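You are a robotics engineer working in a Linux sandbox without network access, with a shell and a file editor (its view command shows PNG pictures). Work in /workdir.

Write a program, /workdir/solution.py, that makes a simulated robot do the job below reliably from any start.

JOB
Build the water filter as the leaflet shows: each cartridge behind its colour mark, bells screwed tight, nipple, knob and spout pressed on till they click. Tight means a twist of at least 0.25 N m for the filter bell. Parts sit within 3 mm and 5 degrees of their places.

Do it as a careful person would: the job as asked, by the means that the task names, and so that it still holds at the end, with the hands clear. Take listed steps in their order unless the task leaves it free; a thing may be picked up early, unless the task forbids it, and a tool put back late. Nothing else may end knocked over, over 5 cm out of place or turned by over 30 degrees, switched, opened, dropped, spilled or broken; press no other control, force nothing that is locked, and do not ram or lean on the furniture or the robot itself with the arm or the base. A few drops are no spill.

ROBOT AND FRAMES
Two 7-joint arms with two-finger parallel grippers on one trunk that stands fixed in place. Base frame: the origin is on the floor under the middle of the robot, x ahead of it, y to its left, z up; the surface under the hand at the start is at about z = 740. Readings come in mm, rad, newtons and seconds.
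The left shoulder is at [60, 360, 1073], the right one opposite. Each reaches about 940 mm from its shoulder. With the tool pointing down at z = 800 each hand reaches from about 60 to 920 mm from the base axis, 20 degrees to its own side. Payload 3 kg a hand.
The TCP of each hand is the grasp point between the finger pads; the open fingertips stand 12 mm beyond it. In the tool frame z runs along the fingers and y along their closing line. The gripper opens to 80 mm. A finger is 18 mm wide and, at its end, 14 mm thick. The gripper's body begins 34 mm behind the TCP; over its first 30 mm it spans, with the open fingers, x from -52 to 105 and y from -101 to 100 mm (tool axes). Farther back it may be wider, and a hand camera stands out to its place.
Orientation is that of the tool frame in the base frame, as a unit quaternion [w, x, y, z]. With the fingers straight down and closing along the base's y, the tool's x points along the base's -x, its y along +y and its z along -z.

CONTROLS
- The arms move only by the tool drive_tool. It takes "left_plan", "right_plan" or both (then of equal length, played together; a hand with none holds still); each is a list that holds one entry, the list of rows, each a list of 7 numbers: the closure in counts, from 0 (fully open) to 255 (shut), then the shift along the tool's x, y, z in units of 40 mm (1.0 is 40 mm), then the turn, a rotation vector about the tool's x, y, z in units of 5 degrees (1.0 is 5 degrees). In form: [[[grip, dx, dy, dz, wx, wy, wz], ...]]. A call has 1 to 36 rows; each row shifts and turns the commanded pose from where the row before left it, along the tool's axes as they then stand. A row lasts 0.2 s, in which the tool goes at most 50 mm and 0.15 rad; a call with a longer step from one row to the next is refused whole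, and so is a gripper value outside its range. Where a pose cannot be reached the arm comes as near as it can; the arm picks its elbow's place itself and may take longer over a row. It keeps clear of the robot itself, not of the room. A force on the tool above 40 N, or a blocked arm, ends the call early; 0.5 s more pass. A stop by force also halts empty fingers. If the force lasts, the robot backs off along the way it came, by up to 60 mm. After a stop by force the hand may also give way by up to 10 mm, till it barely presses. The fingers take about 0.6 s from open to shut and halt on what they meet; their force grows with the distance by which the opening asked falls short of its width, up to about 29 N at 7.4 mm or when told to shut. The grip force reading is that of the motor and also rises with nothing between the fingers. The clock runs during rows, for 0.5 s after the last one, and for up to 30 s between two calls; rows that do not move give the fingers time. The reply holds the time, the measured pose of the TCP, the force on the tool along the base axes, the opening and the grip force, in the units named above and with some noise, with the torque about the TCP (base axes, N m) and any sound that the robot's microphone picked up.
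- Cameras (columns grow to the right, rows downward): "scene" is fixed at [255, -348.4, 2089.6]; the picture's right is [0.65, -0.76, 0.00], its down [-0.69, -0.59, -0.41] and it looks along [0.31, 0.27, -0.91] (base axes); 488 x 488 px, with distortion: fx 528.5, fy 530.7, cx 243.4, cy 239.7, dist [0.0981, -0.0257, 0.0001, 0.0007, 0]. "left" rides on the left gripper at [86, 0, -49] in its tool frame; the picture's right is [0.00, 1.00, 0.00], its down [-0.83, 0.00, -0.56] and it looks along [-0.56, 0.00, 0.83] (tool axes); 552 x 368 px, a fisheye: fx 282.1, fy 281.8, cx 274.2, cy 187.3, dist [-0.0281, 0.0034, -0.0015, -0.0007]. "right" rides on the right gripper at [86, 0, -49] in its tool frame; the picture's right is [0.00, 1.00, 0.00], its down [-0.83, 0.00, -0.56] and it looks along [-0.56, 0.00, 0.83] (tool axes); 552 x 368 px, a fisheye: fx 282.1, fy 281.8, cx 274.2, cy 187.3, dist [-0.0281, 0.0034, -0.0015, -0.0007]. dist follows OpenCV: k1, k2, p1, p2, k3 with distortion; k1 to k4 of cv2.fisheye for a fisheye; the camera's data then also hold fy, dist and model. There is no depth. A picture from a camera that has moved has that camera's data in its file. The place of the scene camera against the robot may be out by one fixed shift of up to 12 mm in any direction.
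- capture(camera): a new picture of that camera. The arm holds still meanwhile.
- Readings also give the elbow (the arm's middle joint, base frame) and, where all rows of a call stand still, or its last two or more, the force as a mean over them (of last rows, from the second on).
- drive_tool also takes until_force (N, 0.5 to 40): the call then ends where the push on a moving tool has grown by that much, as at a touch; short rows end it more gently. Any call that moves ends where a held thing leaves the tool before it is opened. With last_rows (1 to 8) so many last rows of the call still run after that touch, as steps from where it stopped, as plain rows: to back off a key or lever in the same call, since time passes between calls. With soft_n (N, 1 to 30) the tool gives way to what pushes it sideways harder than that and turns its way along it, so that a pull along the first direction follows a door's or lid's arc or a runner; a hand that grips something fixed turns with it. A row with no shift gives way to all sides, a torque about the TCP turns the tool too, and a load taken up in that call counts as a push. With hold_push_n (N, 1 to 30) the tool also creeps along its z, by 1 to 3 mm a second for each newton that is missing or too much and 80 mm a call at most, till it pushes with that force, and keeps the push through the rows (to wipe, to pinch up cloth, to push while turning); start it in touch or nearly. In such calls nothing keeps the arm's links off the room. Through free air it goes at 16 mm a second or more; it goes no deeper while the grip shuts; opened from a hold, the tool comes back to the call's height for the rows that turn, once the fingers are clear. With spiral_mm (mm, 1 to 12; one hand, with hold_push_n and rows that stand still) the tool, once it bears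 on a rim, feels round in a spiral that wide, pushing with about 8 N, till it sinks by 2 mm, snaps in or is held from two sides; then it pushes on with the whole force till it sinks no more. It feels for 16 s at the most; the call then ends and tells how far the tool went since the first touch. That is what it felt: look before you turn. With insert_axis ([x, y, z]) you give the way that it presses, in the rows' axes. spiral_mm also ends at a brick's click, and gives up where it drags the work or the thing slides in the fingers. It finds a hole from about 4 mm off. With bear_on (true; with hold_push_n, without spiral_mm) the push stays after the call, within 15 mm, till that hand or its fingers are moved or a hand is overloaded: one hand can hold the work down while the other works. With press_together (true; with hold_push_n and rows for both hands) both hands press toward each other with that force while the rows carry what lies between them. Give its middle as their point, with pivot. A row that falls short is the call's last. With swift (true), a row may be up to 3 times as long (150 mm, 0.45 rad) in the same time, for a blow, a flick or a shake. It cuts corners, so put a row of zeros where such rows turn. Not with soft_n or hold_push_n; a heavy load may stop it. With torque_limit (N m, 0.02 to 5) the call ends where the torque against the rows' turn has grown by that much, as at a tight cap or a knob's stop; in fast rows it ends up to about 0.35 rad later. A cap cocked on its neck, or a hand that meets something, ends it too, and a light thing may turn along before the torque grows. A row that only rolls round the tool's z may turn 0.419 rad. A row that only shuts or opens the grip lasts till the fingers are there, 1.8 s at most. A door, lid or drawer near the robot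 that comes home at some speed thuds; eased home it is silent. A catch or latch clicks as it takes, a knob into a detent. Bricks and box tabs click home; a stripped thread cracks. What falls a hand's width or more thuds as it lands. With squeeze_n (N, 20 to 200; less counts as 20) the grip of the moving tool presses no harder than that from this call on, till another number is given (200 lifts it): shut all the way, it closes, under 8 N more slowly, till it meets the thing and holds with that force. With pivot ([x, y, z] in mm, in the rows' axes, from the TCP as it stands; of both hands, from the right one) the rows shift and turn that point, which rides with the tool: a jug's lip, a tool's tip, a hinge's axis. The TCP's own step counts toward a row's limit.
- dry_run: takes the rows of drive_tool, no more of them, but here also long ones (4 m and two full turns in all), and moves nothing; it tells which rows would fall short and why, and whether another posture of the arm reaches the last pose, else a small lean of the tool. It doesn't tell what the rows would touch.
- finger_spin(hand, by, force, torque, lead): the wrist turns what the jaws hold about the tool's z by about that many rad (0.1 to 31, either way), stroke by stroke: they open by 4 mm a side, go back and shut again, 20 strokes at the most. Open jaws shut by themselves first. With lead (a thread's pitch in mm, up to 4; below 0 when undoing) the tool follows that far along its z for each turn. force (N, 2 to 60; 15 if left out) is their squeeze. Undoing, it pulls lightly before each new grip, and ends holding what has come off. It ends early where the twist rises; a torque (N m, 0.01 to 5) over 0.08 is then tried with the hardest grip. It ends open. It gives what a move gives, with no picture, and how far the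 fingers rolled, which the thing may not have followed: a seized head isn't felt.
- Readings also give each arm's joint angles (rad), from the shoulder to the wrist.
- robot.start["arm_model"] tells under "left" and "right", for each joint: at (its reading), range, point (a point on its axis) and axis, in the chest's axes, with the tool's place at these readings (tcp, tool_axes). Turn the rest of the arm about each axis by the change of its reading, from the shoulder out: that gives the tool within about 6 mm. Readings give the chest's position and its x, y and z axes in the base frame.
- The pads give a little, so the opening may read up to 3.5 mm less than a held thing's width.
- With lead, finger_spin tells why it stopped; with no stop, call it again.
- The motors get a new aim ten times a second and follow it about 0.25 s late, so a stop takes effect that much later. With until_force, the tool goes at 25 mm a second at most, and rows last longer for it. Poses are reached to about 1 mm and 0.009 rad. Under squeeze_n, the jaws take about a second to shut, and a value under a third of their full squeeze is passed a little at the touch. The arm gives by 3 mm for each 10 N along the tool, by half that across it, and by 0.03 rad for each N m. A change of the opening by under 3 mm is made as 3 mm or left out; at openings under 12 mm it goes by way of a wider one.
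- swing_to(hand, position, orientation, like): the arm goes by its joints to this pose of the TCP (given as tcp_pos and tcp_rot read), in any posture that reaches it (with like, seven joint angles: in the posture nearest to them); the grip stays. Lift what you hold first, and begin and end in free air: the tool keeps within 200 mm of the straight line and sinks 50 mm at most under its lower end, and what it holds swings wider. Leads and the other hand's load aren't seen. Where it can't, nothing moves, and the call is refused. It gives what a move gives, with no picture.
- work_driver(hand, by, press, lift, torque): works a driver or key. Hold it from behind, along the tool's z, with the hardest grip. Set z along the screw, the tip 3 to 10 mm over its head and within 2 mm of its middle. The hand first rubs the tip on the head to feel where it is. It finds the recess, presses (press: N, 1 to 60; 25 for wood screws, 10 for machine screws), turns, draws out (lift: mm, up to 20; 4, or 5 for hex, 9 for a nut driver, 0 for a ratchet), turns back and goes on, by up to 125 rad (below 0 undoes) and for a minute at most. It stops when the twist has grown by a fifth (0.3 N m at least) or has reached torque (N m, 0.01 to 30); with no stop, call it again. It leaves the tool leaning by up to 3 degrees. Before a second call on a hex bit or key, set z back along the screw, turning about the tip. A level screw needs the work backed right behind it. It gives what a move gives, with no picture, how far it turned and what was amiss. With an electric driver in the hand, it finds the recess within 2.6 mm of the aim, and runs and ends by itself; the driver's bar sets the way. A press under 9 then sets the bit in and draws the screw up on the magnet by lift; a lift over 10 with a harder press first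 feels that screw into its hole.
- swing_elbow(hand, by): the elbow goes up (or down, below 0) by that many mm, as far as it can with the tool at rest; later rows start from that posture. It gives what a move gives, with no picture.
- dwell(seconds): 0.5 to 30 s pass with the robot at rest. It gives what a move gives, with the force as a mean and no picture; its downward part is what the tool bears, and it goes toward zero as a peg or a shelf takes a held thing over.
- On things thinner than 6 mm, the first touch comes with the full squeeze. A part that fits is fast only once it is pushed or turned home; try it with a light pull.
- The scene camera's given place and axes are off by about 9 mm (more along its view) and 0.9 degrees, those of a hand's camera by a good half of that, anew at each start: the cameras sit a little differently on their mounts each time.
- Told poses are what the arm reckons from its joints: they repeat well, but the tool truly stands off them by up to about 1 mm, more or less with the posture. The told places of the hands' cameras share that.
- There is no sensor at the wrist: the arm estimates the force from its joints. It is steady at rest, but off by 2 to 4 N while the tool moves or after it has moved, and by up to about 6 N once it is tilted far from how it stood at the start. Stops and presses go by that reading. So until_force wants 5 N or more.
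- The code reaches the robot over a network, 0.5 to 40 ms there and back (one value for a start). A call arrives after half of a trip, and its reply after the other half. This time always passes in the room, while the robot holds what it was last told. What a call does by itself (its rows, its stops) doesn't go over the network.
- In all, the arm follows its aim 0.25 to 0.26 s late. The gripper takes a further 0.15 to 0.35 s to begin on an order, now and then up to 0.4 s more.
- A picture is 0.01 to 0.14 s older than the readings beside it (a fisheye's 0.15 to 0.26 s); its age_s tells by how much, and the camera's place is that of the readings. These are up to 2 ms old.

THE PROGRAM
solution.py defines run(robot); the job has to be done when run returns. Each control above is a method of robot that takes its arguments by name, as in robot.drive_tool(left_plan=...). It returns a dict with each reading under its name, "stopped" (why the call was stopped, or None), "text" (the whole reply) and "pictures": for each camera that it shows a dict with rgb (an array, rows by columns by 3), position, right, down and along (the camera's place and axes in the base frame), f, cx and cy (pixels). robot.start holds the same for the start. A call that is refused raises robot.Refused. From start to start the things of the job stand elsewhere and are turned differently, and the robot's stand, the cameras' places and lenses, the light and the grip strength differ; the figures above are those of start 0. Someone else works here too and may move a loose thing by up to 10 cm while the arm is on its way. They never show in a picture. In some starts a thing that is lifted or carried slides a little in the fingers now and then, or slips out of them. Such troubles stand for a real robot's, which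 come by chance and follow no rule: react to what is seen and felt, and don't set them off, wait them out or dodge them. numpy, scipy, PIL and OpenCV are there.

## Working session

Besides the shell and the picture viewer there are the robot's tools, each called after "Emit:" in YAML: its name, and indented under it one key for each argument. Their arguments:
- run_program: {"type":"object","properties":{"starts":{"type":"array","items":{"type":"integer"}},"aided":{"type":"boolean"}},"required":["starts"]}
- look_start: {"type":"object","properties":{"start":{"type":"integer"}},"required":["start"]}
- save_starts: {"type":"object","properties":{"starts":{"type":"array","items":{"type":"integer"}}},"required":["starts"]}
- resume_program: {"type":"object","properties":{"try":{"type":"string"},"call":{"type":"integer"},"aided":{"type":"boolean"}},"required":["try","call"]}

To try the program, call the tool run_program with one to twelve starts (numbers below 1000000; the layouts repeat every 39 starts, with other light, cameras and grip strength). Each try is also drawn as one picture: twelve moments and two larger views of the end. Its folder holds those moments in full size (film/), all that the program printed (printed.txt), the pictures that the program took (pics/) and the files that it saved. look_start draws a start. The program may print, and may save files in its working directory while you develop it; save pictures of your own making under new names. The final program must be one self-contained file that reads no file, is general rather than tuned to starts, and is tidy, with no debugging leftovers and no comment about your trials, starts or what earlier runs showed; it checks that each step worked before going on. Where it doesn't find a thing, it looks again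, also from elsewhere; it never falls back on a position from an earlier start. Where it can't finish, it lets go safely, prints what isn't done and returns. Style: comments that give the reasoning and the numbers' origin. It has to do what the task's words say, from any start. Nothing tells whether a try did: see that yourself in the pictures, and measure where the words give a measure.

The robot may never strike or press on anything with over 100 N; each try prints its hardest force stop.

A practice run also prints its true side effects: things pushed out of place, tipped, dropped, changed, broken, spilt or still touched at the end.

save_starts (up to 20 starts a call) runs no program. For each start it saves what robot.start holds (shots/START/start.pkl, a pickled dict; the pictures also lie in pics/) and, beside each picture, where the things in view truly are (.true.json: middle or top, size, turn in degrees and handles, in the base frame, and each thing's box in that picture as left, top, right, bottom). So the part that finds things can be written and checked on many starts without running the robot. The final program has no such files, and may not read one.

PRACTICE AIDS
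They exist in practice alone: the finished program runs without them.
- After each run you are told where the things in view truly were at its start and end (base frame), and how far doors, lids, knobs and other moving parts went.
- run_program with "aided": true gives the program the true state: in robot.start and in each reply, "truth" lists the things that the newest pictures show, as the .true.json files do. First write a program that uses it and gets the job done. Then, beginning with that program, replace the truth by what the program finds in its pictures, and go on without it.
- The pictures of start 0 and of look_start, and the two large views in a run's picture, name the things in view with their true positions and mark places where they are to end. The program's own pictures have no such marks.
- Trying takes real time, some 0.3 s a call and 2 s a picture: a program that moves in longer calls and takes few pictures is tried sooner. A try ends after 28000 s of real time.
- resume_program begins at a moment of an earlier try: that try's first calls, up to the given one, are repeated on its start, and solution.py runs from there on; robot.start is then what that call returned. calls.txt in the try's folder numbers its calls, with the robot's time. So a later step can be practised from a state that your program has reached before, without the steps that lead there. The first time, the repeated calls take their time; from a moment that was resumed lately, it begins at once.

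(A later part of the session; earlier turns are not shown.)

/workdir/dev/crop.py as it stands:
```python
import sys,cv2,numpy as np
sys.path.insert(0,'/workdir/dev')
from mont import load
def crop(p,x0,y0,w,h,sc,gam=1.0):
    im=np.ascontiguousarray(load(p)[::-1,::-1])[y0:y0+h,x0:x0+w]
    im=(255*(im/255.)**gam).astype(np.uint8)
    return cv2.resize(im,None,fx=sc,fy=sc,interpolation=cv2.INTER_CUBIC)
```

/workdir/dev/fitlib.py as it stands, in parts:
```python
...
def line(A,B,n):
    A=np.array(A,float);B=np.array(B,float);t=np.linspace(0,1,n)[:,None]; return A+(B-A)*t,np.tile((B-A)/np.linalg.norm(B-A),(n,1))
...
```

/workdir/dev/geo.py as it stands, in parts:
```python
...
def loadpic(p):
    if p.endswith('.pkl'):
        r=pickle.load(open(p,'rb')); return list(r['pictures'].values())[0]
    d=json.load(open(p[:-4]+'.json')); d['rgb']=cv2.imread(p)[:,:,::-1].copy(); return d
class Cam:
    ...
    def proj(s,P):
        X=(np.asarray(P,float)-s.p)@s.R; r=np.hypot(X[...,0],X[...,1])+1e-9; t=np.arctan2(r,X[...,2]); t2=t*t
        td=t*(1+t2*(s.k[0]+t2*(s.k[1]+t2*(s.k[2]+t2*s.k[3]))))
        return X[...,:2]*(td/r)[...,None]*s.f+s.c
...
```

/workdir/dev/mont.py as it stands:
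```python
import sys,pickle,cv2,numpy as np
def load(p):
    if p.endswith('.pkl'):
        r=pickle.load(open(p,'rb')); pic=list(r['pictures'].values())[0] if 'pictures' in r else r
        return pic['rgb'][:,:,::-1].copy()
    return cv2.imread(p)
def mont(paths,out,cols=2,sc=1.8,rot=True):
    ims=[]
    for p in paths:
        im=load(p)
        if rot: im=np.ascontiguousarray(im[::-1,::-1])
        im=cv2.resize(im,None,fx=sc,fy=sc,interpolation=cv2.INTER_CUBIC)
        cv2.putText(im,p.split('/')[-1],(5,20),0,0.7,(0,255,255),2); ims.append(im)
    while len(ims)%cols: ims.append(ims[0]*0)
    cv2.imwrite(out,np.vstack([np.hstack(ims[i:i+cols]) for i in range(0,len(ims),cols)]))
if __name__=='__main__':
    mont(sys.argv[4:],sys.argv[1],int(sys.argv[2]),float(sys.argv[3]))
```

```bash
cd /workdir; cat > dev/xh.py <<'E'
import numpy as np, cv2, json, pickle, time
from scipy.spatial.transform import Rotation as Rot
np.set_printoptions(suppress=True,precision=2,linewidth=200)
DOWN=np.diag([-1.,1.,-1.])
def Rz(d): return Rot.from_euler('z',d,degrees=True).as_matrix()
def Ry(d): return Rot.from_euler('y',d,degrees=True).as_matrix()
def Rx(d): return Rot.from_euler('x',d,degrees=True).as_matrix()
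def ori(yaw=0,tilt=0): return Rz(yaw)@Ry(-tilt)@DOWN
def cnt(mm): return float(np.clip(round(255*(1-mm/80)),0,255))
class Arm:
    def __init__(s,robot,h,st):
        s.r=robot; s.h=h; s.st=st; s.g=cnt(st[h+'_opening']); s.sync()
    def sync(s): s.cp,s.cR=s.pose()
    def rd(s,k): return s.st[s.h+'_'+k]
    def pose(s):
        q=s.rd('tcp_rot'); return np.array(s.rd('tcp_pos'),float),Rot.from_quat([q[1],q[2],q[3],q[0]]).as_matrix()
    def rows(s,p,R,step=45,rstep=0.14):
        d=np.array(p,float)-s.cp; w=Rot.from_matrix(s.cR.T@R).as_rotvec()
        n=int(max(1,np.ceil(np.linalg.norm(d)/step),np.ceil(np.linalg.norm(w)/rstep)))
        out=[];Rc=s.cR
        for i in range(n):
            out.append([s.g,*(Rc.T@d/n/40),*(np.degrees(w/n)/5)]); Rc=Rc@Rot.from_rotvec(w/n).as_matrix()
        s.cp=np.array(p,float); s.cR=R
        return [[float(x) for x in r] for r in out]
    def still(s,n): return [[s.g,0,0,0,0,0,0]]*n
    def log(s,tag,r):
        p,R=s.pose(); extra=[l for l in r['text'].split('\n') if not l.startswith(('left','right','chest','time'))]
        print(f"{s.st['time_s']:.1f} {s.h[0]} {tag} p{p} e{p-s.cp}{np.degrees(Rot.from_matrix(R@s.cR.T).as_rotvec())} F{s.rd('wrist_force')} M{s.rd('moment')} o{s.rd('opening')} g{s.rd('grasp_force')}",r['stopped'] or '',extra or '')
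    def drive(s,rows,tag='drive',**kw):
        r=s.r.drive_tool(**{s.h+'_plan':[rows]},**kw); s.st.update(r); s.log(tag,r)
        if r['stopped'] or 'hold_push_n' in kw: s.sync()
        return r
    def call(s,name,**kw):
        r=getattr(s.r,name)(**kw); s.st.update(r); s.log(name,r); return r
    def go(s,p,R=None,step=45,rstep=0.14,still=1,**kw):
        R=s.cR if R is None else R
        rows=s.rows(p,R,step,rstep)+s.still(still)
        while rows:
            r=s.drive(rows[:36],'go',**kw); rows=rows[36:]
            if r['stopped']: break
        return r
    def exact(s,p,R,tol=0.45):
        p=np.array(p,float); s.go(p,R,still=2)
        for k in range(3):
            q,Q=s.pose(); e=q-p; w=Rot.from_matrix(Q@R.T).as_rotvec()
            if np.linalg.norm(e[:2])<tol and np.linalg.norm(w)<0.006: break
            s.cp,s.cR=q,Q
            s.drive(s.rows(p+[0,0,4],Rz(1.5)@R)+s.rows(p,R)+s.still(2),'fix')
    def up(s,z,**kw): return s.go([*s.cp[:2],z],**kw)
    def grip(s,mm,**kw): s.g=cnt(mm); return s.drive(s.still(1),'grip',**kw)
    def snap(s,name,cam=None):
        r=s.r.capture(camera=cam or s.h); r['read']={k:v for k,v in s.st.items() if k not in('pictures','truth')}
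        pickle.dump(r,open(f'{name}.pkl','wb')); s.truth=r.get('truth'); return r
    def tell(s,*names):
        for t in s.truth or []:
            if any(n in t['name'] for n in names): print('   TRUE',t['name'],t['centre'],t['yaw'],t['tilt'],t['foot_top_z'])
def B(x,y):
    a=np.radians(-89.35); return np.array([664.8,-26.84])+np.array([[np.cos(a),-np.sin(a)],[np.sin(a),np.cos(a)]])@[x,y]
E
cat dev/xh.py > solution.py; cat >> solution.py <<'E'
def run(robot):
    st=dict(robot.start); L=Arm(robot,'left',st); R=Arm(robot,'right',st)
    R.go([548,-380,1060],DOWN)
    for k,(x,y) in enumerate([(579.3,211.3),(588.6,298.8),(598,386)]):
        O=ori(-6)
        L.grip(68); L.go([x,y,830],O); L.exact([x,y,775],O); L.up(759); L.snap(f'ring{k}a')
        L.grip([55,50,0][k],squeeze_n=20); L.snap(f'ring{k}b'); L.up(840); L.snap(f'ring{k}c'); L.tell('ring')
        c=B((k-1)*86.44,25.94); O=ori(0.6)
        L.go([*c,840],O); L.exact([*c,810],O); L.snap(f'ring{k}d'); L.up(788,step=5,until_force=6); L.snap(f'ring{k}e')
        L.grip(68); L.up(850); L.snap(f'ring{k}f'); L.tell('ring','base')
    for k,(x,y) in enumerate([(775.6,278.6),(766.3,191.1),(785,366)]):
        O=ori(0)
        L.grip(56); L.up(900); L.go([x,y,900],O); L.exact([x,y,860],O); L.up(825)
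        L.grip(0,squeeze_n=200); L.snap(f'cart{k}a'); L.up(960); 
        c=B((k-1)*86.44,25.94)
        L.go([*c,960],O); L.exact([*c,886],O); L.snap(f'cart{k}b'); L.tell('cart'); L.up(853,step=5,until_force=6); L.snap(f'cart{k}c')
        L.grip(56); L.up(920); L.snap(f'cart{k}d'); L.tell('cart','base')
    L.grip(80); L.go([560,200,950],ori(-90)); 
    R.go([560,-100,900],DOWN); L.go([560,120,900],ori(-90,45)); L.snap('handA'); 
    R.go([560,-130,900],ori(90)); L.snap('handB'); R.grip(20); L.snap('handC'); R.go([560,-250,950],DOWN); L.go([560,300,1000],DOWN)
E
```

```text
(no output)
```

Emit:
run_program:
  starts: [0]
  aided: true

```text
start 0: the program ran to its end; ended at 144 s after 126 calls; force stops 2, the hardest at 63 N; side effects: none; picture: runs/006_start0/film.png
truly, at the start (base frame, mm): filter base middle [667.0, -27.0, 769.0], turned -89.0 degrees; seal ring middle [598.0, 386.0, 754.0], turned -96.0 degrees; sediment cartridge middle [776.0, 279.0, 792.0], turned -96.0 degrees; seal ring middle [589.0, 299.0, 754.0], turned -96.0 degrees; carbon cartridge middle [766.0, 191.0, 792.0], turned -96.0 degrees; seal ring middle [579.0, 211.0, 754.0], turned -96.0 degrees; ceramic cartridge middle [785.0, 366.0, 792.0], turned -96.0 degrees; filter bell middle [750.0, -240.0, 804.0], turned -88.0 degrees; filter bell middle [754.0, -328.0, 804.0], turned -88.0 degrees; filter bell middle [757.0, -416.0, 804.0], turned -88.0 degrees; hose nipple middle [679.0, 219.0, 770.0], turned -96.0 degrees; swan spout middle [601.0, -386.0, 817.0], turned 2.0 degrees; tap knob middle [576.0, -265.0, 755.0], turned -88.0 degrees; aluminium tray middle [686.0, 288.0, 749.0], turned -96.0 degrees; baking tray middle [669.0, -332.0, 749.0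], turned -88.0 degrees
truly, at the end (base frame, mm): filter base middle [667.0, -27.0, 769.0], turned -89.0 degrees; seal ring middle [554.0, 371.0, 769.0], turned -86.0 degrees; sediment cartridge middle [739.0, 181.0, 765.0], turned -152.0 degrees; seal ring middle [619.0, 201.0, 752.0], turned -107.0 degrees; carbon cartridge middle [704.0, 148.0, 793.0], turned -79.0 degrees; seal ring middle [662.0, 129.0, 762.0], turned -165.0 degrees; ceramic cartridge middle [800.0, 198.0, 766.0], turned 3.0 degrees; filter bell middle [750.0, -240.0, 804.0], turned -88.0 degrees; filter bell middle [754.0, -328.0, 804.0], turned -88.0 degrees; filter bell middle [757.0, -416.0, 804.0], turned -88.0 degrees; hose nipple middle [664.0, 196.0, 775.0], turned -42.0 degrees; swan spout middle [601.0, -386.0, 817.0], turned 2.0 degrees; tap knob middle [576.0, -265.0, 755.0], turned -88.0 degrees; baking tray middle [669.0, -332.0, 749.0], turned -88.0 degrees; aluminium tray middle [659.0, 267.0, 759.0], turned -86.0 degrees; yellow t-shirt middle [810.0, 583.0, 766.0], its own corners (two of the hem, then the upper outer ends) [[775.0, 600.0, 742.0], [761.0, 581.0, 742.0], [809.0, 496.0, 741.0], [723.0, 680.0, 741.0]], the middle of its top edge [820.0, 636.0, 741.0], 24% lying open
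o far: 2, the hardest at 63 N']
119.5 l fix p[ 692.1 -113.3  885.4] e[ 0.38 -0.32 -0.6 ][ 0.11 -0.11  0.34] F[-0.2, 0.1, 1.5] M[0.05, 0.05, 0.09] o0.0 g22.6  ['stops so far: 2, the hardest at 63 N']
   TRUE sediment cartridge [739.0, 181.0, 765.0] -152.0 93 [741.0, 789.0]
   TRUE carbon cartridge [704.0, 148.0, 793.0] -79.0 4 [744.0, 843.0]
   TRUE ceramic cartridge [800.0, 198.0, 766.0] 3.0 94 [740.0, 791.0]
121.7 l go p[ 692.  -113.   852.5] e[ 0.28 -0.02 -0.5 ][ 0.11 -0.11  0.34] F[-0.2, 0.5, 1.7] M[0.01, -0.07, 0.2] o0.0 g23.0  ['stops so far: 2, the hardest at 63 N']
122.9 l grip p[ 692.1 -112.9  852.6] e[ 0.38  0.08 -0.4 ][ 0.11 -0.11 -0.11] F[-0.5, 0.7, 1.7] M[0.06, -0.06, 0.2] o55.8 g0.0  ['stops so far: 2, the hardest at 63 N']
124.0 l go p[ 691.4 -112.9  920. ] e[-0.32  0.08  0.  ][ 0.11 -0.11 -0.11] F[-1.3, 0.3, -0.4] M[0.03, -0.17, -0.09] o55.8 g0.2  ['stops so far: 2, the hardest at 63 N']
   TRUE filter base [667.0, -27.0, 769.0] -89.0 0 [740.0, 798.0]
   TRUE sediment cartridge [739.0, 181.0, 765.0] -152.0 93 [741.0, 789.0]
   TRUE carbon cartridge [704.0, 148.0, 793.0] -79.0 4 [744.0, 843.0]
   TRUE ceramic cartridge [800.0, 198.0, 766.0] 3.0 94 [740.0, 791.0]
125.2 l grip p[ 691.5 -112.8  920. ] e[-0.22  0.18  0.  ][ 0.11 -0.11 -0.11] F[-1.3, 0.2, -0.6] M[0.05, -0.15, -0.11] o79.7 g0.1  ['stops so far: 2, the hardest at 63 N']
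128.3 l go p[559.7 200.5 949.1] e[-0.3  0.5 -0.9][-0.08 -0.24 -0.16] F[-1.8, 1.7, 1.4] M[-0.06, -0.25, 0.01] o79.7 g0.1  ['stops so far: 2, the hardest at 63 N']
130.8 r go p[559.2 -99.7 899.7] e[-0.8  0.3 -0.3][0. 0. 0.] F[-1.6, -1.5, 0.4] M[0.24, -0.07, 0.13] o80.1 g0.0  ['stops so far: 2, the hardest at 63 N']
132.8 l go p[559.7 119.7 898.9] e[-0.3 -0.3 -1.1][-0.33 -0.26  0.02] F[1.8, 3.6, 0.6] M[-0.07, 0.08, 0.0] o79.7 g0.1  ['stops so far: 2, the hardest at 63 N']
135.9 r go p[ 560.1 -130.3  899.1] e[ 0.1 -0.3 -0.9][-0.24 -0.08 -0.16] F[-1.4, 0.2, 0.9] M[-0.1, -0.07, 0.09] o80.1 g0.0  ['stops so far: 2, the hardest at 63 N']
137.7 r grip p[ 560.1 -130.2  899.2] e[ 0.1 -0.2 -0.8][-0.24 -0.08 -0.16] F[-1.4, 0.1, 0.9] M[-0.08, -0.08, 0.09] o20.1 g0.0  ['stops so far: 2, the hardest at 63 N']
140.9 r go p[ 559.7 -250.5  950. ] e[-0.3 -0.5  0. ][-0.11 -0.11 -0.11] F[-1.0, 0.0, -0.3] M[-0.04, -0.05, -0.07] o20.1 g0.1  ['stops so far: 2, the hardest at 63 N']
144.3 l go p[558.8 300.4 998.8] e[-1.2  0.4 -1.2][-0.11 -0.11  0.23] F[-1.7, 0.1, 0.0] M[0.07, -0.22, -0.06] o79.7 g0.0  ['stops so far: 2, the hardest at 63 N']
```

```bash
cd /workdir; cat $(ls -d runs/* | tail -1)/printed.txt | grep -v "fix" | grep -B1 -A1 "grip\|TRUE\|stop\|touch" | cut -c1-190 | head -90
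```

```text
1.6 r go p[ 547.3 -380.5 1060. ] e[-0.7 -0.5  0. ][ 0.    0.   -0.11] F[-1.7, -0.3, -0.4] M[0.02, -0.12, 0.06] o80.1 g0.1  
2.7 l grip p[ 542.3  270.1 1045.6] e[ 0.  -0.1  0.1][0. 0. 0.] F[-0.4, -0.2, -0.2] M[0.08, 0.02, 0.02] o68.0 g0.0  
4.6 l go p[578.9 211.7 829.5] e[-0.4  0.4 -0.5][ 0.11 -0.12  0.16] F[-2.0, 1.2, 0.7] M[0.03, -0.11, 0.08] o68.0 g0.0  
--
6.9 l go p[579.3 211.5 759.1] e[0.  0.2 0.1][ 0.11 -0.12  0.16] F[-0.4, 1.2, 0.6] M[-0.01, -0.03, 0.17] o68.0 g0.0  
9.3 l grip p[579.3 211.4 759. ] e[0.  0.1 0. ][-0.01 -0.11  0.16] F[-0.4, 0.7, 1.2] M[0.03, -0.07, 0.11] o55.1 g0.8  
10.5 l go p[579.4 211.2 839.8] e[ 0.1 -0.1 -0.2][-0.01 -0.11  0.16] F[0.2, 1.6, -0.5] M[-0.07, -0.01, -0.09] o54.9 g1.1  
   TRUE seal ring [598.0, 386.0, 754.0] -96.0 0 [752.0, 756.0]
   TRUE seal ring [589.0, 299.0, 754.0] -96.0 0 [752.0, 756.0]
   TRUE seal ring [579.0, 211.0, 831.0] -96.0 0 [829.0, 833.0]
12.3 l go p[689.4  59.6 839.9] e[-0.36 -0.29 -0.1 ][ 0.23 -0.11 -0.14] F[-0.5, 1.7, 0.5] M[-0.09, 0.06, 0.07] o54.6 g0.0  
--
15.2 l go p[689.6  59.7 788.2] e[-0.16 -0.19  0.2 ][ 0.12 -0.11 -0.14] F[-1.5, 0.7, 1.5] M[0.03, 0.0, 0.16] o54.6 g0.1  
16.2 l grip p[689.6  59.7 788.2] e[-0.16 -0.19  0.2 ][ 0.12 -0.11 -0.14] F[-1.4, 0.7, 1.6] M[0.03, -0.01, 0.16] o67.7 g0.0  
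17.3 l go p[689.5  60.  850.1] e[-0.26  0.11  0.1 ][ 0.12 -0.11 -0.14] F[-1.0, 0.1, 1.7] M[0.0, -0.07, -0.14] o67.7 g0.0  
   TRUE filter base [667.0, -27.0, 769.0] -89.0 0 [740.0, 798.0]
   TRUE seal ring [598.0, 386.0, 754.0] -96.0 0 [752.0, 756.0]
   TRUE seal ring [589.0, 299.0, 754.0] -96.0 0 [752.0, 756.0]
   TRUE seal ring [651.0, 139.0, 750.0] -161.0 165 [737.0, 762.0]
18.1 l grip p[689.5  59.8 850. ] e[-0.26 -0.09  0.  ][ 0.12 -0.11 -0.14] F[-1.0, 0.1, 1.9] M[0.03, -0.07, -0.14] o67.7 g0.0  
20.2 l go p[588.4 298.8 829.7] e[-0.2  0.  -0.3][ 0.1  -0.23  0.16] F[-0.6, 1.2, 0.1] M[0.0, -0.06, 0.06] o67.7 g0.0  
--
22.5 l go p[588.8 298.9 759.6] e[0.2 0.1 0.6][ 0.11 -0.12  0.16] F[-0.7, 0.9, 0.2] M[0.0, -0.12, 0.06] o67.7 g0.0  
24.1 l grip p[588.8 298.9 759.7] e[0.2 0.1 0.7][ 0.11 -0.12  0.16] F[-0.7, 1.0, 0.0] M[0.0, -0.12, 0.07] o49.5 g1.5  
25.3 l go p[588.6 299.  840.4] e[0.  0.2 0.4][ 0.11 -0.12  0.16] F[-0.2, -0.1, 0.3] M[0.09, -0.02, -0.04] o49.0 g0.1  
   TRUE seal ring [598.0, 386.0, 754.0] -96.0 0 [752.0, 756.0]
   TRUE seal ring [588.0, 297.0, 787.0] -105.0 68 [759.0, 815.0]
   TRUE seal ring [651.0, 139.0, 750.0] -161.0 165 [737.0, 762.0]
27.8 l go p[690.3 -26.6 839.5] e[-0.44 -0.05 -0.5 ][0.11 0.12 0.09] F[-1.1, 0.1, 0.5] M[0.03, -0.08, -0.01] o49.0 g0.0  
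--
30.7 l go p[690.7 -26.9 788. ] e[-0.04 -0.35  0.  ][-0.    0.11  0.09] F[-0.6, 1.1, 0.8] M[0.03, -0.03, 0.15] o49.0 g0.1  
31.9 l grip p[690.7 -26.9 788. ] e[-0.04 -0.35  0.  ][-0.    0.11  0.09] F[-0.6, 1.1, 0.9] M[0.0, -0.02, 0.16] o67.8 g0.1  
33.0 l go p[690.4 -26.3 850.1] e[-0.34  0.25  0.1 ][0.   0.   0.09] F[-0.8, 1.8, -1.1] M[0.02, -0.06, -0.05] o67.8 g0.1  
   TRUE filter base [667.0, -27.0, 769.0] -89.0 0 [740.0, 798.0]
   TRUE seal ring [598.0, 386.0, 754.0] -96.0 0 [752.0, 756.0]
   TRUE seal ring [603.0, 318.0, 754.0] -127.0 0 [752.0, 756.0]
   TRUE seal ring [651.0, 139.0, 750.0] -161.0 165 [737.0, 762.0]
33.8 l grip p[690.3 -26.4 849.9] e[-0.44  0.15 -0.1 ][-0.    0.11  0.09] F[-0.8, 1.7, -1.2] M[0.01, -0.05, -0.02] o67.8 g0.0  
36.7 l go p[597.7 386.1 830.1] e[-0.3  0.1  0.1][-0.11  0.12  0.16] F[0.5, -0.2, 0.5] M[0.12, 0.16, 0.03] o67.8 g0.0  
38.1 l go p[598.1 386.  774.9] e[ 0.1  0.  -0.1][-0.11  0.12  0.16] F[-0.4, 0.6, 2.2] M[-0.05, -0.01, 0.16] o67.8 g0.0  
39.0 l go p[597.6 385.6 768.2] e[-0.4 -0.4  9.2][-0.22  0.13  0.16] F[-1.7, 0.4, 3.1] M[0.02, -0.07, 0.09] o67.8 g0.0 stopped in row 2 (left hand): the force on the tool passed its limit at 
40.6 l grip p[598.8 384.2 773.7] e[ 1.2 -1.4  5.5][ 0.22 -0.24 -0.11] F[1.3, 0.0, 6.2] M[0.14, 0.14, 0.14] o56.4 g0.1 stopped in row 1 (left hand): the force on the tool passed its limit at 
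41.8 l go p[598.5 385.7 840.2] e[-0.3  1.5  0.2][-0.23 -0.1  -0.11] F[0.3, 1.4, -0.7] M[-0.19, 0.13, 0.03] o28.7 g0.1  ['stops so far: 2, the hardest at 63 N']
   TRUE seal ring [600.0, 387.0, 769.0] -23.0 89 [738.0, 800.0]
   TRUE seal ring [614.0, 311.0, 770.0] -121.0 19 [755.0, 784.0]
   TRUE seal ring [654.0, 140.0, 759.0] -170.0 143 [736.0, 781.0]
45.1 l go p[ 691.5 -111.4  840.7] e[-0.22  1.58  0.7 ][-0.34  0.11 -0.14] F[-1.4, 1.6, 1.0] M[-0.05, -0.03, 0.11] o0.0 g0.0  ['stops so far: 2, the hardest at 63 N']
46.2 l go p[ 691.6 -111.6  811.4] e[-0.12  1.38  1.4 ][-0.34  0.11 -0.14] F[-1.0, 3.1, 1.5] M[-0.25, -0.07, 0.09] o0.0 g0.0  ['stops so far: 2, the hardest at 63 N']
51.3 l go p[ 691.5 -112.2  810.2] e[-0.22  0.78 22.2 ][-0.12  0.23  0.09] F[-0.9, -0.1, 1.9] M[0.13, -0.1, 0.13] o0.0 g0.4 stopped in row 2 (left hand): the force on the tool changed by as m
52.7 l grip p[ 691.4 -112.2  810.1] e[-0.1  0.  -0.1][ 0.11  0.   -0.  ] F[-0.9, -0.1, 1.3] M[0.09, -0.16, 0.12] o68.2 g0.1  ['stops so far: 2, the hardest at 63 N']
53.8 l go p[ 691.6 -112.3  850.1] e[ 0.1 -0.1  0.1][0. 0. 0.] F[0.5, 1.7, -0.3] M[-0.13, 0.14, 0.07] o68.2 g0.0  ['stops so far: 2, the hardest at 63 N']
   TRUE filter base [667.0, -27.0, 769.0] -89.0 0 [740.0, 798.0]
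   TRUE seal ring [567.0, 352.0, 769.0] 12.0 90 [738.0, 800.0]
   TRUE seal ring [634.0, 260.0, 760.0] -114.0 4 [755.0, 765.0]
   TRUE seal ring [673.0, 129.0, 763.0] -174.0 132 [738.0, 787.0]
55.1 l grip p[ 691.6 -112.4  850. ] e[ 0.1 -0.2  0. ][0. 0. 0.] F[0.7, 1.7, -0.2] M[-0.14, 0.14, 0.07] o56.3 g0.0  ['stops so far: 2, the hardest at 63 N']
56.3 l go p[ 691.8 -112.7  899.6] e[ 0.3 -0.5 -0.4][0. 0. 0.] F[-2.3, 1.5, 1.0] M[-0.02, -0.14, 0.05] o56.3 g0.0  ['stops so far: 2, the hardest at 63 N']
59.6 l go p[776.3 278.3 901.3] e[ 0.7 -0.3  1.3][ 0.11 -0.34 -0.11] F[-0.4, 1.4, 0.9] M[-0.12, 0.0, 0.03] o56.3 g0.1  ['stops so far: 2, the hardest at 63 N']
61.5 l go p[776.  278.5 860.8] e[ 0.4 -0.1  0.8][ 0.11 -0.34 -0.11] F[-1.1, 1.1, 0.4] M[-0.07, -0.02, 0.07] o56.3 g0.0  ['stops so far: 2, the hardest at 63 N']
66.5 l go p[776.1 278.7 824.8] e[ 0.5  0.1 -0.2][-0.23 -0.11 -0.11] F[0.7, 1.3, 2.1] M[-0.18, 0.12, 0.15] o56.3 g0.0  ['stops so far: 2, the hardest at 63 N']
68.2 l grip p[776.1 278.7 824.9] e[ 0.5  0.1 -0.1][-0.23 -0.11 -0.11] F[0.6, 1.3, 2.1] M[-0.19, 0.09, 0.15] o0.0 g20.6  ['stops so far: 2, the hardest at 63 N']
69.6 l go p[775.9 278.5 960.8] e[ 0.3 -0.1  0.8][-0.23 -0.23 -0.11] F[0.4, 1.7, 1.4] M[-0.16, 0.03, -0.01] o0.0 g21.0  ['stops so far: 2, the hardest at 63 N']
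71.5 l go p[688.8  59.5 959.3] e[-0.96 -0.39 -0.7 ][-0.23 -0.11 -0.23] F[-1.5, 2.7, 0.3] M[-0.21, -0.03, 0.03] o0.0 g21.0  ['stops so far: 2, the hardest at 63 N']
72.9 l go p[689.3  59.7 885.4] e[-0.46 -0.19 -0.6 ][ 0.11  0.   -0.11] F[-1.7, 2.3, -0.4] M[-0.08, -0.17, 0.12] o0.0 g20.7  ['stops so far: 2, the hardest at 63 N']
   TRUE sediment cartridge [739.0, 181.0, 765.0] -152.0 93 [741.0, 789.0]
   TRUE carbon cartridge [704.0, 148.0, 793.0] -79.0 4 [744.0, 843.0]
   TRUE ceramic cartridge [800.0, 198.0, 766.0] 3.0 94 [740.0, 791.0]
76.4 l go p[690.6  60.  853.8] e[0.84 0.11 0.8 ][ 0.   -0.11 -0.11] F[-1.6, 0.3, 0.3] M[0.05, -0.18, 0.13] o0.0 g20.7  ['stops so far: 2, the hardest at 63 N']
77.8 l grip p[690.6  60.  853.8] e[0.84 0.11 0.8 ][ 0.   -0.11 -0.11] F[-1.6, 0.2, 0.2] M[0.08, -0.18, 0.13] o56.3 g0.0  ['stops so far: 2, the hardest at 63 N']
78.9 l go p[690.2  60.  920.6] e[0.44 0.11 0.6 ][ 0.   -0.11 -0.11] F[-1.8, 1.2, 0.6] M[-0.11, -0.06, 0.05] o56.3 g0.0  ['stops so far: 2, the hardest at 63 N']
   TRUE filter base [667.0, -27.0, 769.0] -89.0 0 [740.0, 798.0]
   TRUE sediment cartridge [739.0, 181.0, 765.0] -152.0 93 [741.0, 789.0]
   TRUE carbon cartridge [704.0, 148.0, 793.0] -79.0 4 [744.0, 843.0]
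   TRUE ceramic cartridge [800.0, 198.0, 766.0] 3.0 94 [740.0, 791.0]
79.7 l grip p[690.3  60.  920.4] e[0.54 0.11 0.4 ][ 0.   -0.11 -0.11] F[-1.8, 1.1, 0.6] M[-0.12, -0.08, 0.05] o56.3 g0.1  ['stops so far: 2, the hardest at 63 N']
80.6 l go p[689.7  60.6 900.4] e[-0.06  0.71  0.4 ][ 0.   -0.11 -0.11] F[0.5, 1.1, 0.9] M[-0.04, 0.23, 0.18] o56.3 g0.1  ['stops so far: 2, the hardest at 63 N']
82.3 l go p[766.4 191.1 900.5] e[0.1 0.  0.5][ 0.   -0.11 -0.11] F[-0.3, 1.1, 0.7] M[-0.02, 0.04, -0.06] o56.3 g0.1  ['stops so far: 2, the hardest at 63 N']
83.5 l go p[766.8 190.9 860.6] e[ 0.5 -0.2  0.6][ 0.   -0.11 -0.11] F[-1.2, 0.9, -0.4] M[0.02, -0.19, 0.02] o56.3 g0.1  ['stops so far: 2, the hardest at 63 N']
88.4 l go p[765.7 191.5 825.2] e[-0.6  0.4  0.2][ 0.11 -0.11  0.11] F[1.0, -0.5, 1.1] M[0.11, 0.17, 0.12] o56.3 g0.0  ['stops so far: 2, the hardest at 63 N']
89.8 l grip p[765.6 191.4 825.2] e[-0.7  0.3  0.2][ 0.11 -0.11  0.11] F[1.0, -0.6, 1.3] M[0.11, 0.16, 0.14] o0.0 g22.4  ['stops so far: 2, the hardest at 63 N']
91.2 l go p[765.7 190.6 960.2] e[-0.6 -0.5  0.2][ 0.11 -0.23  0.11] F[-2.2, 1.2, 0.3] M[0.0, -0.29, -0.07] o0.0 g22.8  ['stops so far: 2, the hardest at 63 N']
93.1 l go p[689.7 -27.6 959.4] e[-1.04 -1.05 -0.6 ][ 0.11 -0.23  0.11] F[0.9, 0.8, 0.6] M[0.1, 0.22, 0.0] o0.0 g23.1  ['stops so far: 2, the hardest at 63 N']
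94.5 l go p[689.9 -26.8 885.4] e[-0.84 -0.25 -0.6 ][ 0.11 -0.23  0.11] F[-0.5, 1.0, 1.2] M[-0.08, -0.08, 0.19] o0.0 g23.0  ['stops so far: 2, the hardest at 63 N']
   TRUE sediment cartridge [739.0, 181.0, 765.0] -152.0 93 [741.0, 789.0]
   TRUE carbon cartridge [704.0, 148.0, 793.0] -79.0 4 [744.0, 843.0]
   TRUE ceramic cartridge [800.0, 198.0, 766.0] 3.0 94 [740.0, 791.0]
99.3 l go p[690.4 -26.6 853.5] e[-0.34 -0.05  0.5 ][-0.23  0.    0.11] F[-1.8, 1.0, 1.8] M[-0.03, -0.2, 0.19] o0.0 g22.8  ['stops so far: 2, the hardest at 63 N']
100.7 l grip p[690.4 -26.5 853.6] e[-0.34  0.05  0.6 ][-0.23  0.    0.11] F[-1.8, 0.9, 1.8] M[-0.03, -0.19, 0.18] o55.6 g0.1  ['stops so far: 2, the hardest at 63 N']
101.8 l go p[690.7 -26.3 920.7] e[-0.04  0.25  0.7 ][-0.34  0.    0.11] F[-1.1, 1.0, 1.7] M[-0.08, -0.14, 0.08] o55.6 g0.1  ['stops so far: 2, the hardest at 63 N']
   TRUE filter base [667.0, -27.0, 769.0] -89.0 0 [740.0, 798.0]
```

```bash
cd /workdir; D=runs/006_start0; python3 dev/mont.py v/a.png 3 0.9 $D/ring0{a,b,c}.pkl $D/ring1{b,c}.pkl $D/ring2a.pkl $D/hand{A,B,C}.pkl; grep -m2 "passed its limit" $D/printed.txt
```

```text
39.0 l go p[597.6 385.6 768.2] e[-0.4 -0.4  9.2][-0.22  0.13  0.16] F[-1.7, 0.4, 3.1] M[0.02, -0.07, 0.09] o67.8 g0.0 stopped in row 2 (left hand): the force on the tool passed its limit at 40 N (the readings are from after the stop); the commanded pose is now the measured one ['stops so far: 1, the hardest at 40 N', 'stopped in row 2 (left hand): the force on the tool passed its limit at 40 N (the readings are from after the stop); the commanded pose is now the measured one']
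40.6 l grip p[598.8 384.2 773.7] e[ 1.2 -1.4  5.5][ 0.22 -0.24 -0.11] F[1.3, 0.0, 6.2] M[0.14, 0.14, 0.14] o56.4 g0.1 stopped in row 1 (left hand): the force on the tool passed its limit at 63 N (the readings are from after the stop); the commanded pose is now the measured one ['stops so far: 2, the hardest at 63 N', 'stopped in row 1 (left hand): the force on the tool passed its limit at 63 N (the readings are from after the stop); the commanded pose is now the measured one']
```

View /workdir/v/a.png

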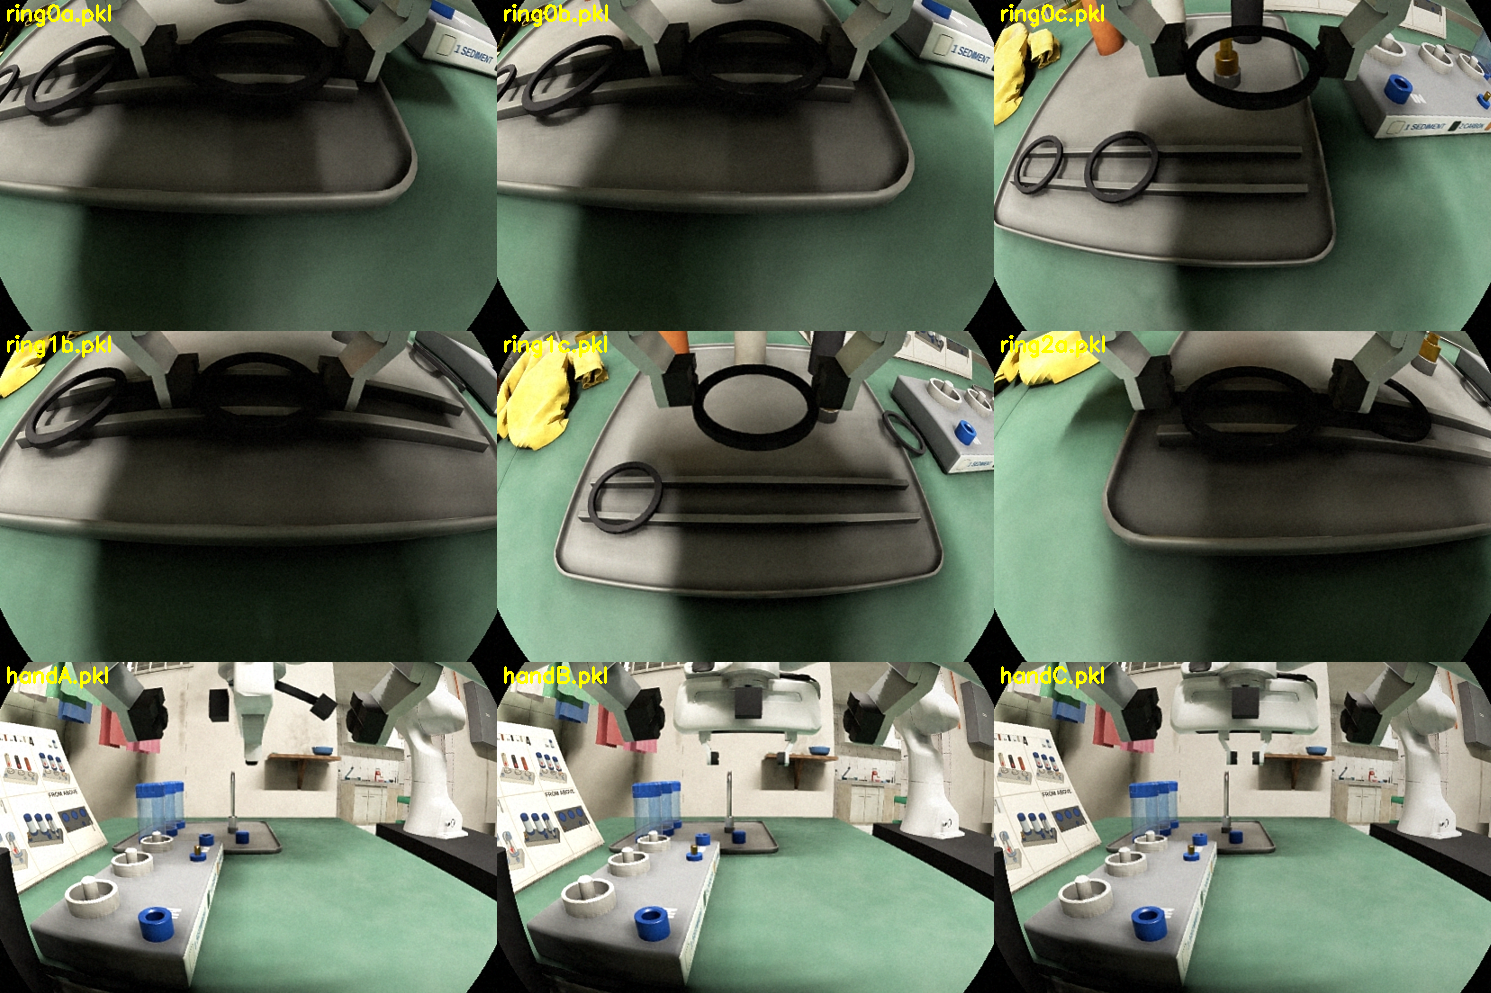

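```bash
cd /workdir; python3 - <<'E'
import sys; sys.path.insert(0,'/workdir/dev')
from geo import *
p=pickle.load(open('/workdir/dev/p0.pkl','rb')); corr=np.array([p['l%d'%i] for i in range(6)])
ims=[]
for n,ax in(('handA',0),('handB',1)):
    f=f'/workdir/runs/006_start0/{n}.pkl'; c=Cam(loadpic(f),corr); r=pickle.load(open(f,'rb'))['read']
    q=r['right_tcp_rot'];R=Rot.from_quat([*q[1:],q[0]]).as_matrix(); t=np.array(r['right_tcp_pos'])
    a,z=np.meshgrid(np.arange(-120,120,.35),np.arange(-130,30,.35)); P=t+a[...,None]*R[:,ax]+z[...,None]*R[:,2]
    uv=c.proj(P).astype(np.float32); im=cv2.remap(c.rgb[:,:,::-1].copy(),uv[...,0],uv[...,1],cv2.INTER_CUBIC)
    for g in range(-120,121,20):
        x=int((g+120)/.35); cv2.line(im,(x,0),(x,999),(0,0,255) if g==0 else (0,200,255),1); cv2.putText(im,str(g),(x+2,450),0,.4,(255,0,0))
    for g in range(-120,21,20):
        y=int((g+130)/.35); cv2.line(im,(0,y),(999,y),(0,0,255) if g==0 else (0,200,255),1); cv2.putText(im,str(g),(2,y-2),0,.4,(255,0,0))
    ims.append(im)
cv2.imwrite('/workdir/v/a.png',np.hstack(ims))
E
sed -i "s/print(f\"{s.st\['time_s'\]:.1f}/extra=[l[:150] for l in extra if not l.startswith('stops so')]\n        print(f\"{s.st['time_s']:.1f}/; s/,r\['stopped'\] or '',extra or '')/,extra or '')/" dev/xh.py
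cat dev/xh.py > solution.py; cat >> solution.py <<'E'
def run(robot):
    st=dict(robot.start); L=Arm(robot,'left',st); R=Arm(robot,'right',st)
    R.go([548,-380,1060],DOWN)
    for k,(x,y) in enumerate([(579.3,211.3),(588.6,298.8),(598,386)]):
        O=ori(-6); side=[1,1,-1][k]; q=np.array([x,y])+side*26.5*O[:2,1]
        L.grip(20); L.go([*q,830],O); L.exact([*q,775],O); L.up(762,step=10); L.snap(f'ring{k}a')
        L.grip([0,0,0][k],squeeze_n=20); L.snap(f'ring{k}b'); L.up(840); L.snap(f'ring{k}c'); L.tell('ring')
        c=B((k-1)*86.44,25.94); O=Rx(side*[0,10,15][k])@ori(0); c=c+[0,side*26.5]
        L.go([*c,840],O); L.exact([*c,820],O); L.snap(f'ring{k}d'); L.tell('ring'); L.up(802,step=5,until_force=6); L.snap(f'ring{k}e')
        L.grip(13); L.up(850); L.snap(f'ring{k}f'); L.tell('ring','base')
E
```

```text
(no output)
```

View /workdir/v/a.png

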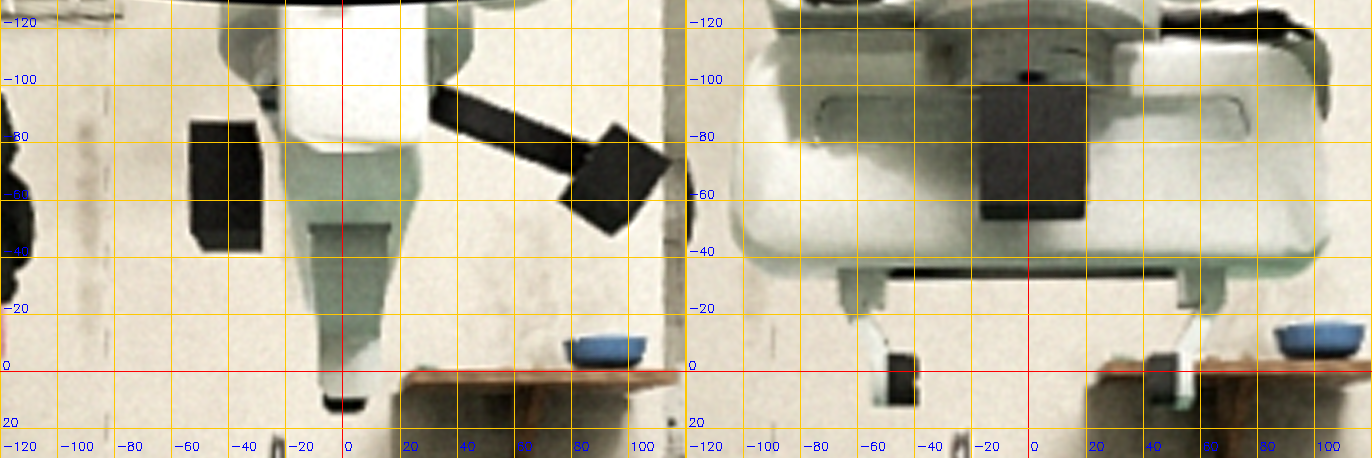

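Emit:
run_program:
  starts: [0]
  aided: true

```text
start 0: the program ran to its end; ended at 67 s after 64 calls; force stops 0; side effects: none; picture: runs/007_start0/film.png
truly, at the start (base frame, mm): filter base middle [667.0, -27.0, 769.0], turned -89.0 degrees; seal ring middle [598.0, 386.0, 754.0], turned -96.0 degrees; sediment cartridge middle [776.0, 279.0, 792.0], turned -96.0 degrees; seal ring middle [589.0, 299.0, 754.0], turned -96.0 degrees; carbon cartridge middle [766.0, 191.0, 792.0], turned -96.0 degrees; seal ring middle [579.0, 211.0, 754.0], turned -96.0 degrees; ceramic cartridge middle [785.0, 366.0, 792.0], turned -96.0 degrees; filter bell middle [750.0, -240.0, 804.0], turned -88.0 degrees; filter bell middle [754.0, -328.0, 804.0], turned -88.0 degrees; filter bell middle [757.0, -416.0, 804.0], turned -88.0 degrees; hose nipple middle [679.0, 219.0, 770.0], turned -96.0 degrees; swan spout middle [601.0, -386.0, 817.0], turned 2.0 degrees; tap knob middle [576.0, -265.0, 755.0], turned -88.0 degrees; aluminium tray middle [686.0, 288.0, 749.0], turned -96.0 degrees; baking tray middle [669.0, -332.0, 749.0], turned -88.0 degrees
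truly, at the end (base frame, mm): filter base middle [667.0, -27.0, 769.0], turned -89.0 degrees; seal ring middle [692.0, -116.0, 785.0], turned -90.0 degrees; sediment cartridge middle [776.0, 279.0, 792.0], turned -96.0 degrees; seal ring middle [691.0, -25.0, 784.0], turned -91.0 degrees; carbon cartridge middle [766.0, 191.0, 792.0], turned -96.0 degrees; seal ring middle [690.0, 60.0, 776.0], turned -89.0 degrees; ceramic cartridge middle [785.0, 366.0, 792.0], turned -96.0 degrees; filter bell middle [750.0, -240.0, 804.0], turned -88.0 degrees; filter bell middle [754.0, -328.0, 804.0], turned -88.0 degrees; filter bell middle [757.0, -416.0, 804.0], turned -88.0 degrees; hose nipple middle [679.0, 219.0, 770.0], turned -96.0 degrees; swan spout middle [601.0, -386.0, 817.0], turned 2.0 degrees; tap knob middle [576.0, -265.0, 755.0], turned -88.0 degrees; baking tray middle [669.0, -332.0, 749.0], turned -88.0 degrees; filter leaflet middle [956.0, -34.0, 873.0], turned -90.0 degrees; aluminium tray middle [686.0, 288.0, 749.0], turned -96.0 degrees
.0, 0.05] o20.4 g0.1 
46.6 l go p[595.4 359.6 831. ] e[ 0.17 -0.05  1.  ][ 0.34 -0.13  0.16] F[-0.4, 1.9, 0.3] M[-0.1, 0.02, 0.11] o20.4 g0.1 
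47.9 l go p[595.6 359.4 776. ] e[ 0.37 -0.25  1.  ][ 0.34 -0.13  0.16] F[0.2, 1.0, -0.6] M[0.04, 0.02, 0.05] o20.4 g0.0 
49.3 l fix p[595.8 360.1 774.8] e[ 0.57  0.45 -0.2 ][-0.12 -0.11 -0.31] F[0.0, 1.2, 0.7] M[-0.1, 0.1, 0.1] o20.4 g0.1 
50.6 l fix p[594.8 359.9 775.1] e[-0.43  0.25  0.1 ][0.12 0.11 0.27] F[0.4, 0.3, 0.7] M[-0.01, 0.05, 0.11] o20.4 g0.1 
52.0 l fix p[595.  359.5 774.7] e[-0.23 -0.15 -0.3 ][ 0.12  0.11 -0.07] F[-0.9, 1.1, -0.1] M[-0.03, 0.02, 0.11] o20.4 g0.0 
53.1 l go p[595.3 359.4 762.3] e[ 0.07 -0.25  0.3 ][ 0.12  0.11 -0.19] F[-0.2, 0.3, 1.6] M[0.03, 0.03, 0.19] o20.4 g0.1 
55.0 l grip p[595.3 359.5 762.3] e[ 0.07 -0.15  0.3 ][ 0.12  0.11 -0.19] F[-0.2, 0.3, 1.6] M[0.03, 0.06, 0.21] o5.3 g16.5 
56.2 l go p[595.4 359.6 839.8] e[ 0.17 -0.05 -0.2 ][ 0.01  0.11 -0.07] F[-2.3, 1.7, 1.1] M[-0.07, -0.14, 0.04] o5.3 g17.3 
   TRUE seal ring [598.0, 385.0, 831.0] -97.0 0 [829.0, 833.0]
   TRUE seal ring [691.0, -25.0, 784.0] -91.0 17 [772.0, 796.0]
   TRUE seal ring [690.0, 60.0, 776.0] -89.0 0 [774.0, 778.0]
59.4 l go p[ 689.8 -139.5  841.2] e[-1.92 -0.02  1.2 ][ 0.07 -0.04 -0.34] F[0.9, 3.0, 0.5] M[-0.19, 0.13, 0.04] o5.3 g16.7 
60.5 l go p[ 690.6 -140.1  821.3] e[-1.12 -0.62  1.3 ][ 0.07 -0.04 -0.34] F[0.1, 1.8, -1.1] M[-0.09, 0.06, 0.08] o5.3 g17.2 
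61.9 l fix p[ 691.9 -139.1  820.1] e[0.18 0.38 0.1 ][-0.17  0.37  0.18] F[0.2, 2.1, -0.7] M[-0.21, 0.0, 0.12] o5.3 g17.4 
63.2 l fix p[ 691.7 -139.4  819.8] e[-0.02  0.08 -0.2 ][-0.06 -0.08  0.24] F[1.6, 1.5, 0.6] M[-0.01, 0.12, 0.16] o5.3 g17.1 
   TRUE seal ring [691.0, -117.0, 805.0] -91.0 15 [795.0, 815.0]
   TRUE seal ring [691.0, -25.0, 784.0] -91.0 17 [772.0, 796.0]
   TRUE seal ring [690.0, 60.0, 776.0] -89.0 0 [774.0, 778.0]
64.8 l go p[ 691.4 -139.6  803.2] e[-0.32 -0.12  1.2 ][ 0.07 -0.21  0.14] F[1.6, -1.7, 3.5] M[0.18, -0.09, 0.18] o5.4 g17.3 
65.8 l grip p[ 691.2 -138.6  802.5] e[-0.52  0.88  0.5 ][ 0.3  -0.1   0.13] F[0.7, 2.7, 4.1] M[0.14, -0.03, 0.24] o12.8 g0.8 
66.9 l go p[ 691.5 -139.7  850.1] e[-0.22 -0.22  0.1 ][-0.06 -0.34  0.04] F[2.3, 3.0, 0.5] M[-0.12, 0.2, -0.05] o12.6 g0.1 
   TRUE filter base [667.0, -27.0, 769.0] -89.0 0 [740.0, 798.0]
   TRUE seal ring [692.0, -116.0, 785.0] -90.0 19 [774.0, 797.0]
   TRUE seal ring [691.0, -25.0, 784.0] -91.0 17 [772.0, 796.0]
   TRUE seal ring [690.0, 60.0, 776.0] -89.0 0 [774.0, 778.0]
```

```bash
cd /workdir; D=runs/007_start0; python3 - <<'E'
import sys; sys.path.insert(0,'/workdir/dev')
from crop import *
D='/workdir/runs/007_start0/'
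cv2.imwrite('/workdir/v/a.png',np.vstack([np.hstack([crop(D+f'ring{k}{s}.pkl',110,0,330,190,1.25,.7) for s in 'cdef']) for k in range(3)]))
E
grep -A8 "^1[0-9]\.[0-9] l go" $D/printed.txt | head -24 | cut -c1-170
```

```text
11.2 l go p[581.6 237.3 762.4] e[-0.47 -0.35  0.4 ][ 0.13  0.34 -0.19] F[0.1, 1.3, 1.1] M[-0.05, -0.02, 0.15] o20.4 g0.1 
12.9 l grip p[581.6 237.3 762.4] e[-0.47 -0.35  0.4 ][ 0.13  0.34 -0.19] F[0.2, 1.4, 1.2] M[-0.06, 0.0, 0.11] o5.3 g20.0 
14.1 l go p[582.3 237.4 840.1] e[ 0.23 -0.25  0.1 ][ 0.13  0.34 -0.07] F[-0.8, 0.7, 0.6] M[0.0, -0.07, 0.03] o5.3 g19.6 
   TRUE seal ring [598.0, 386.0, 754.0] -96.0 0 [752.0, 756.0]
   TRUE seal ring [589.0, 299.0, 754.0] -96.0 0 [752.0, 756.0]
   TRUE seal ring [580.0, 211.0, 832.0] -97.0 0 [830.0, 834.0]
16.1 l go p[689.4  85.7 839.8] e[-0.36 -0.69 -0.2 ][-0.11  0.57 -0.34] F[-1.1, 1.9, -1.1] M[-0.2, -0.02, 0.02] o5.3 g19.5 
17.2 l go p[688.9  86.1 820. ] e[-0.86 -0.29  0.  ][-0.11  0.57 -0.34] F[0.4, -0.1, 0.4] M[0.12, 0.14, 0.1] o5.3 g19.1 
18.5 l fix p[690.   86.2 819.4] e[ 0.24 -0.19 -0.6 ][-0.11 -0.11  0.23] F[1.2, 0.5, 0.8] M[-0.03, 0.15, 0.09] o5.3 g19.4 
   TRUE seal ring [598.0, 386.0, 754.0] -96.0 0 [752.0, 756.0]
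   TRUE seal ring [589.0, 299.0, 754.0] -96.0 0 [752.0, 756.0]
   TRUE seal ring [691.0, 60.0, 811.0] -91.0 1 [809.0, 813.0]
20.1 l go p[690.   86.6 801.4] e[ 0.24  0.21 -0.6 ][-0.11 -0.11  0.23] F[1.0, 2.2, 1.1] M[-0.11, 0.08, 0.26] o5.3 g19.5 
21.3 l grip p[690.   87.  801.4] e[ 0.24  0.61 -0.6 ][-0.11 -0.11  0.23] F[0.8, 3.0, 1.4] M[-0.05, 0.06, 0.25] o12.9 g0.1 
22.4 l go p[689.8  86.5 850.5] e[0.04 0.11 0.5 ][-0.11 -0.11  0.23] F[-0.6, 1.2, -0.3] M[-0.05, -0.06, -0.11] o13.3 g0.0 
   TRUE filter base [667.0, -27.0, 769.0] -89.0 0 [740.0, 798.0]
```

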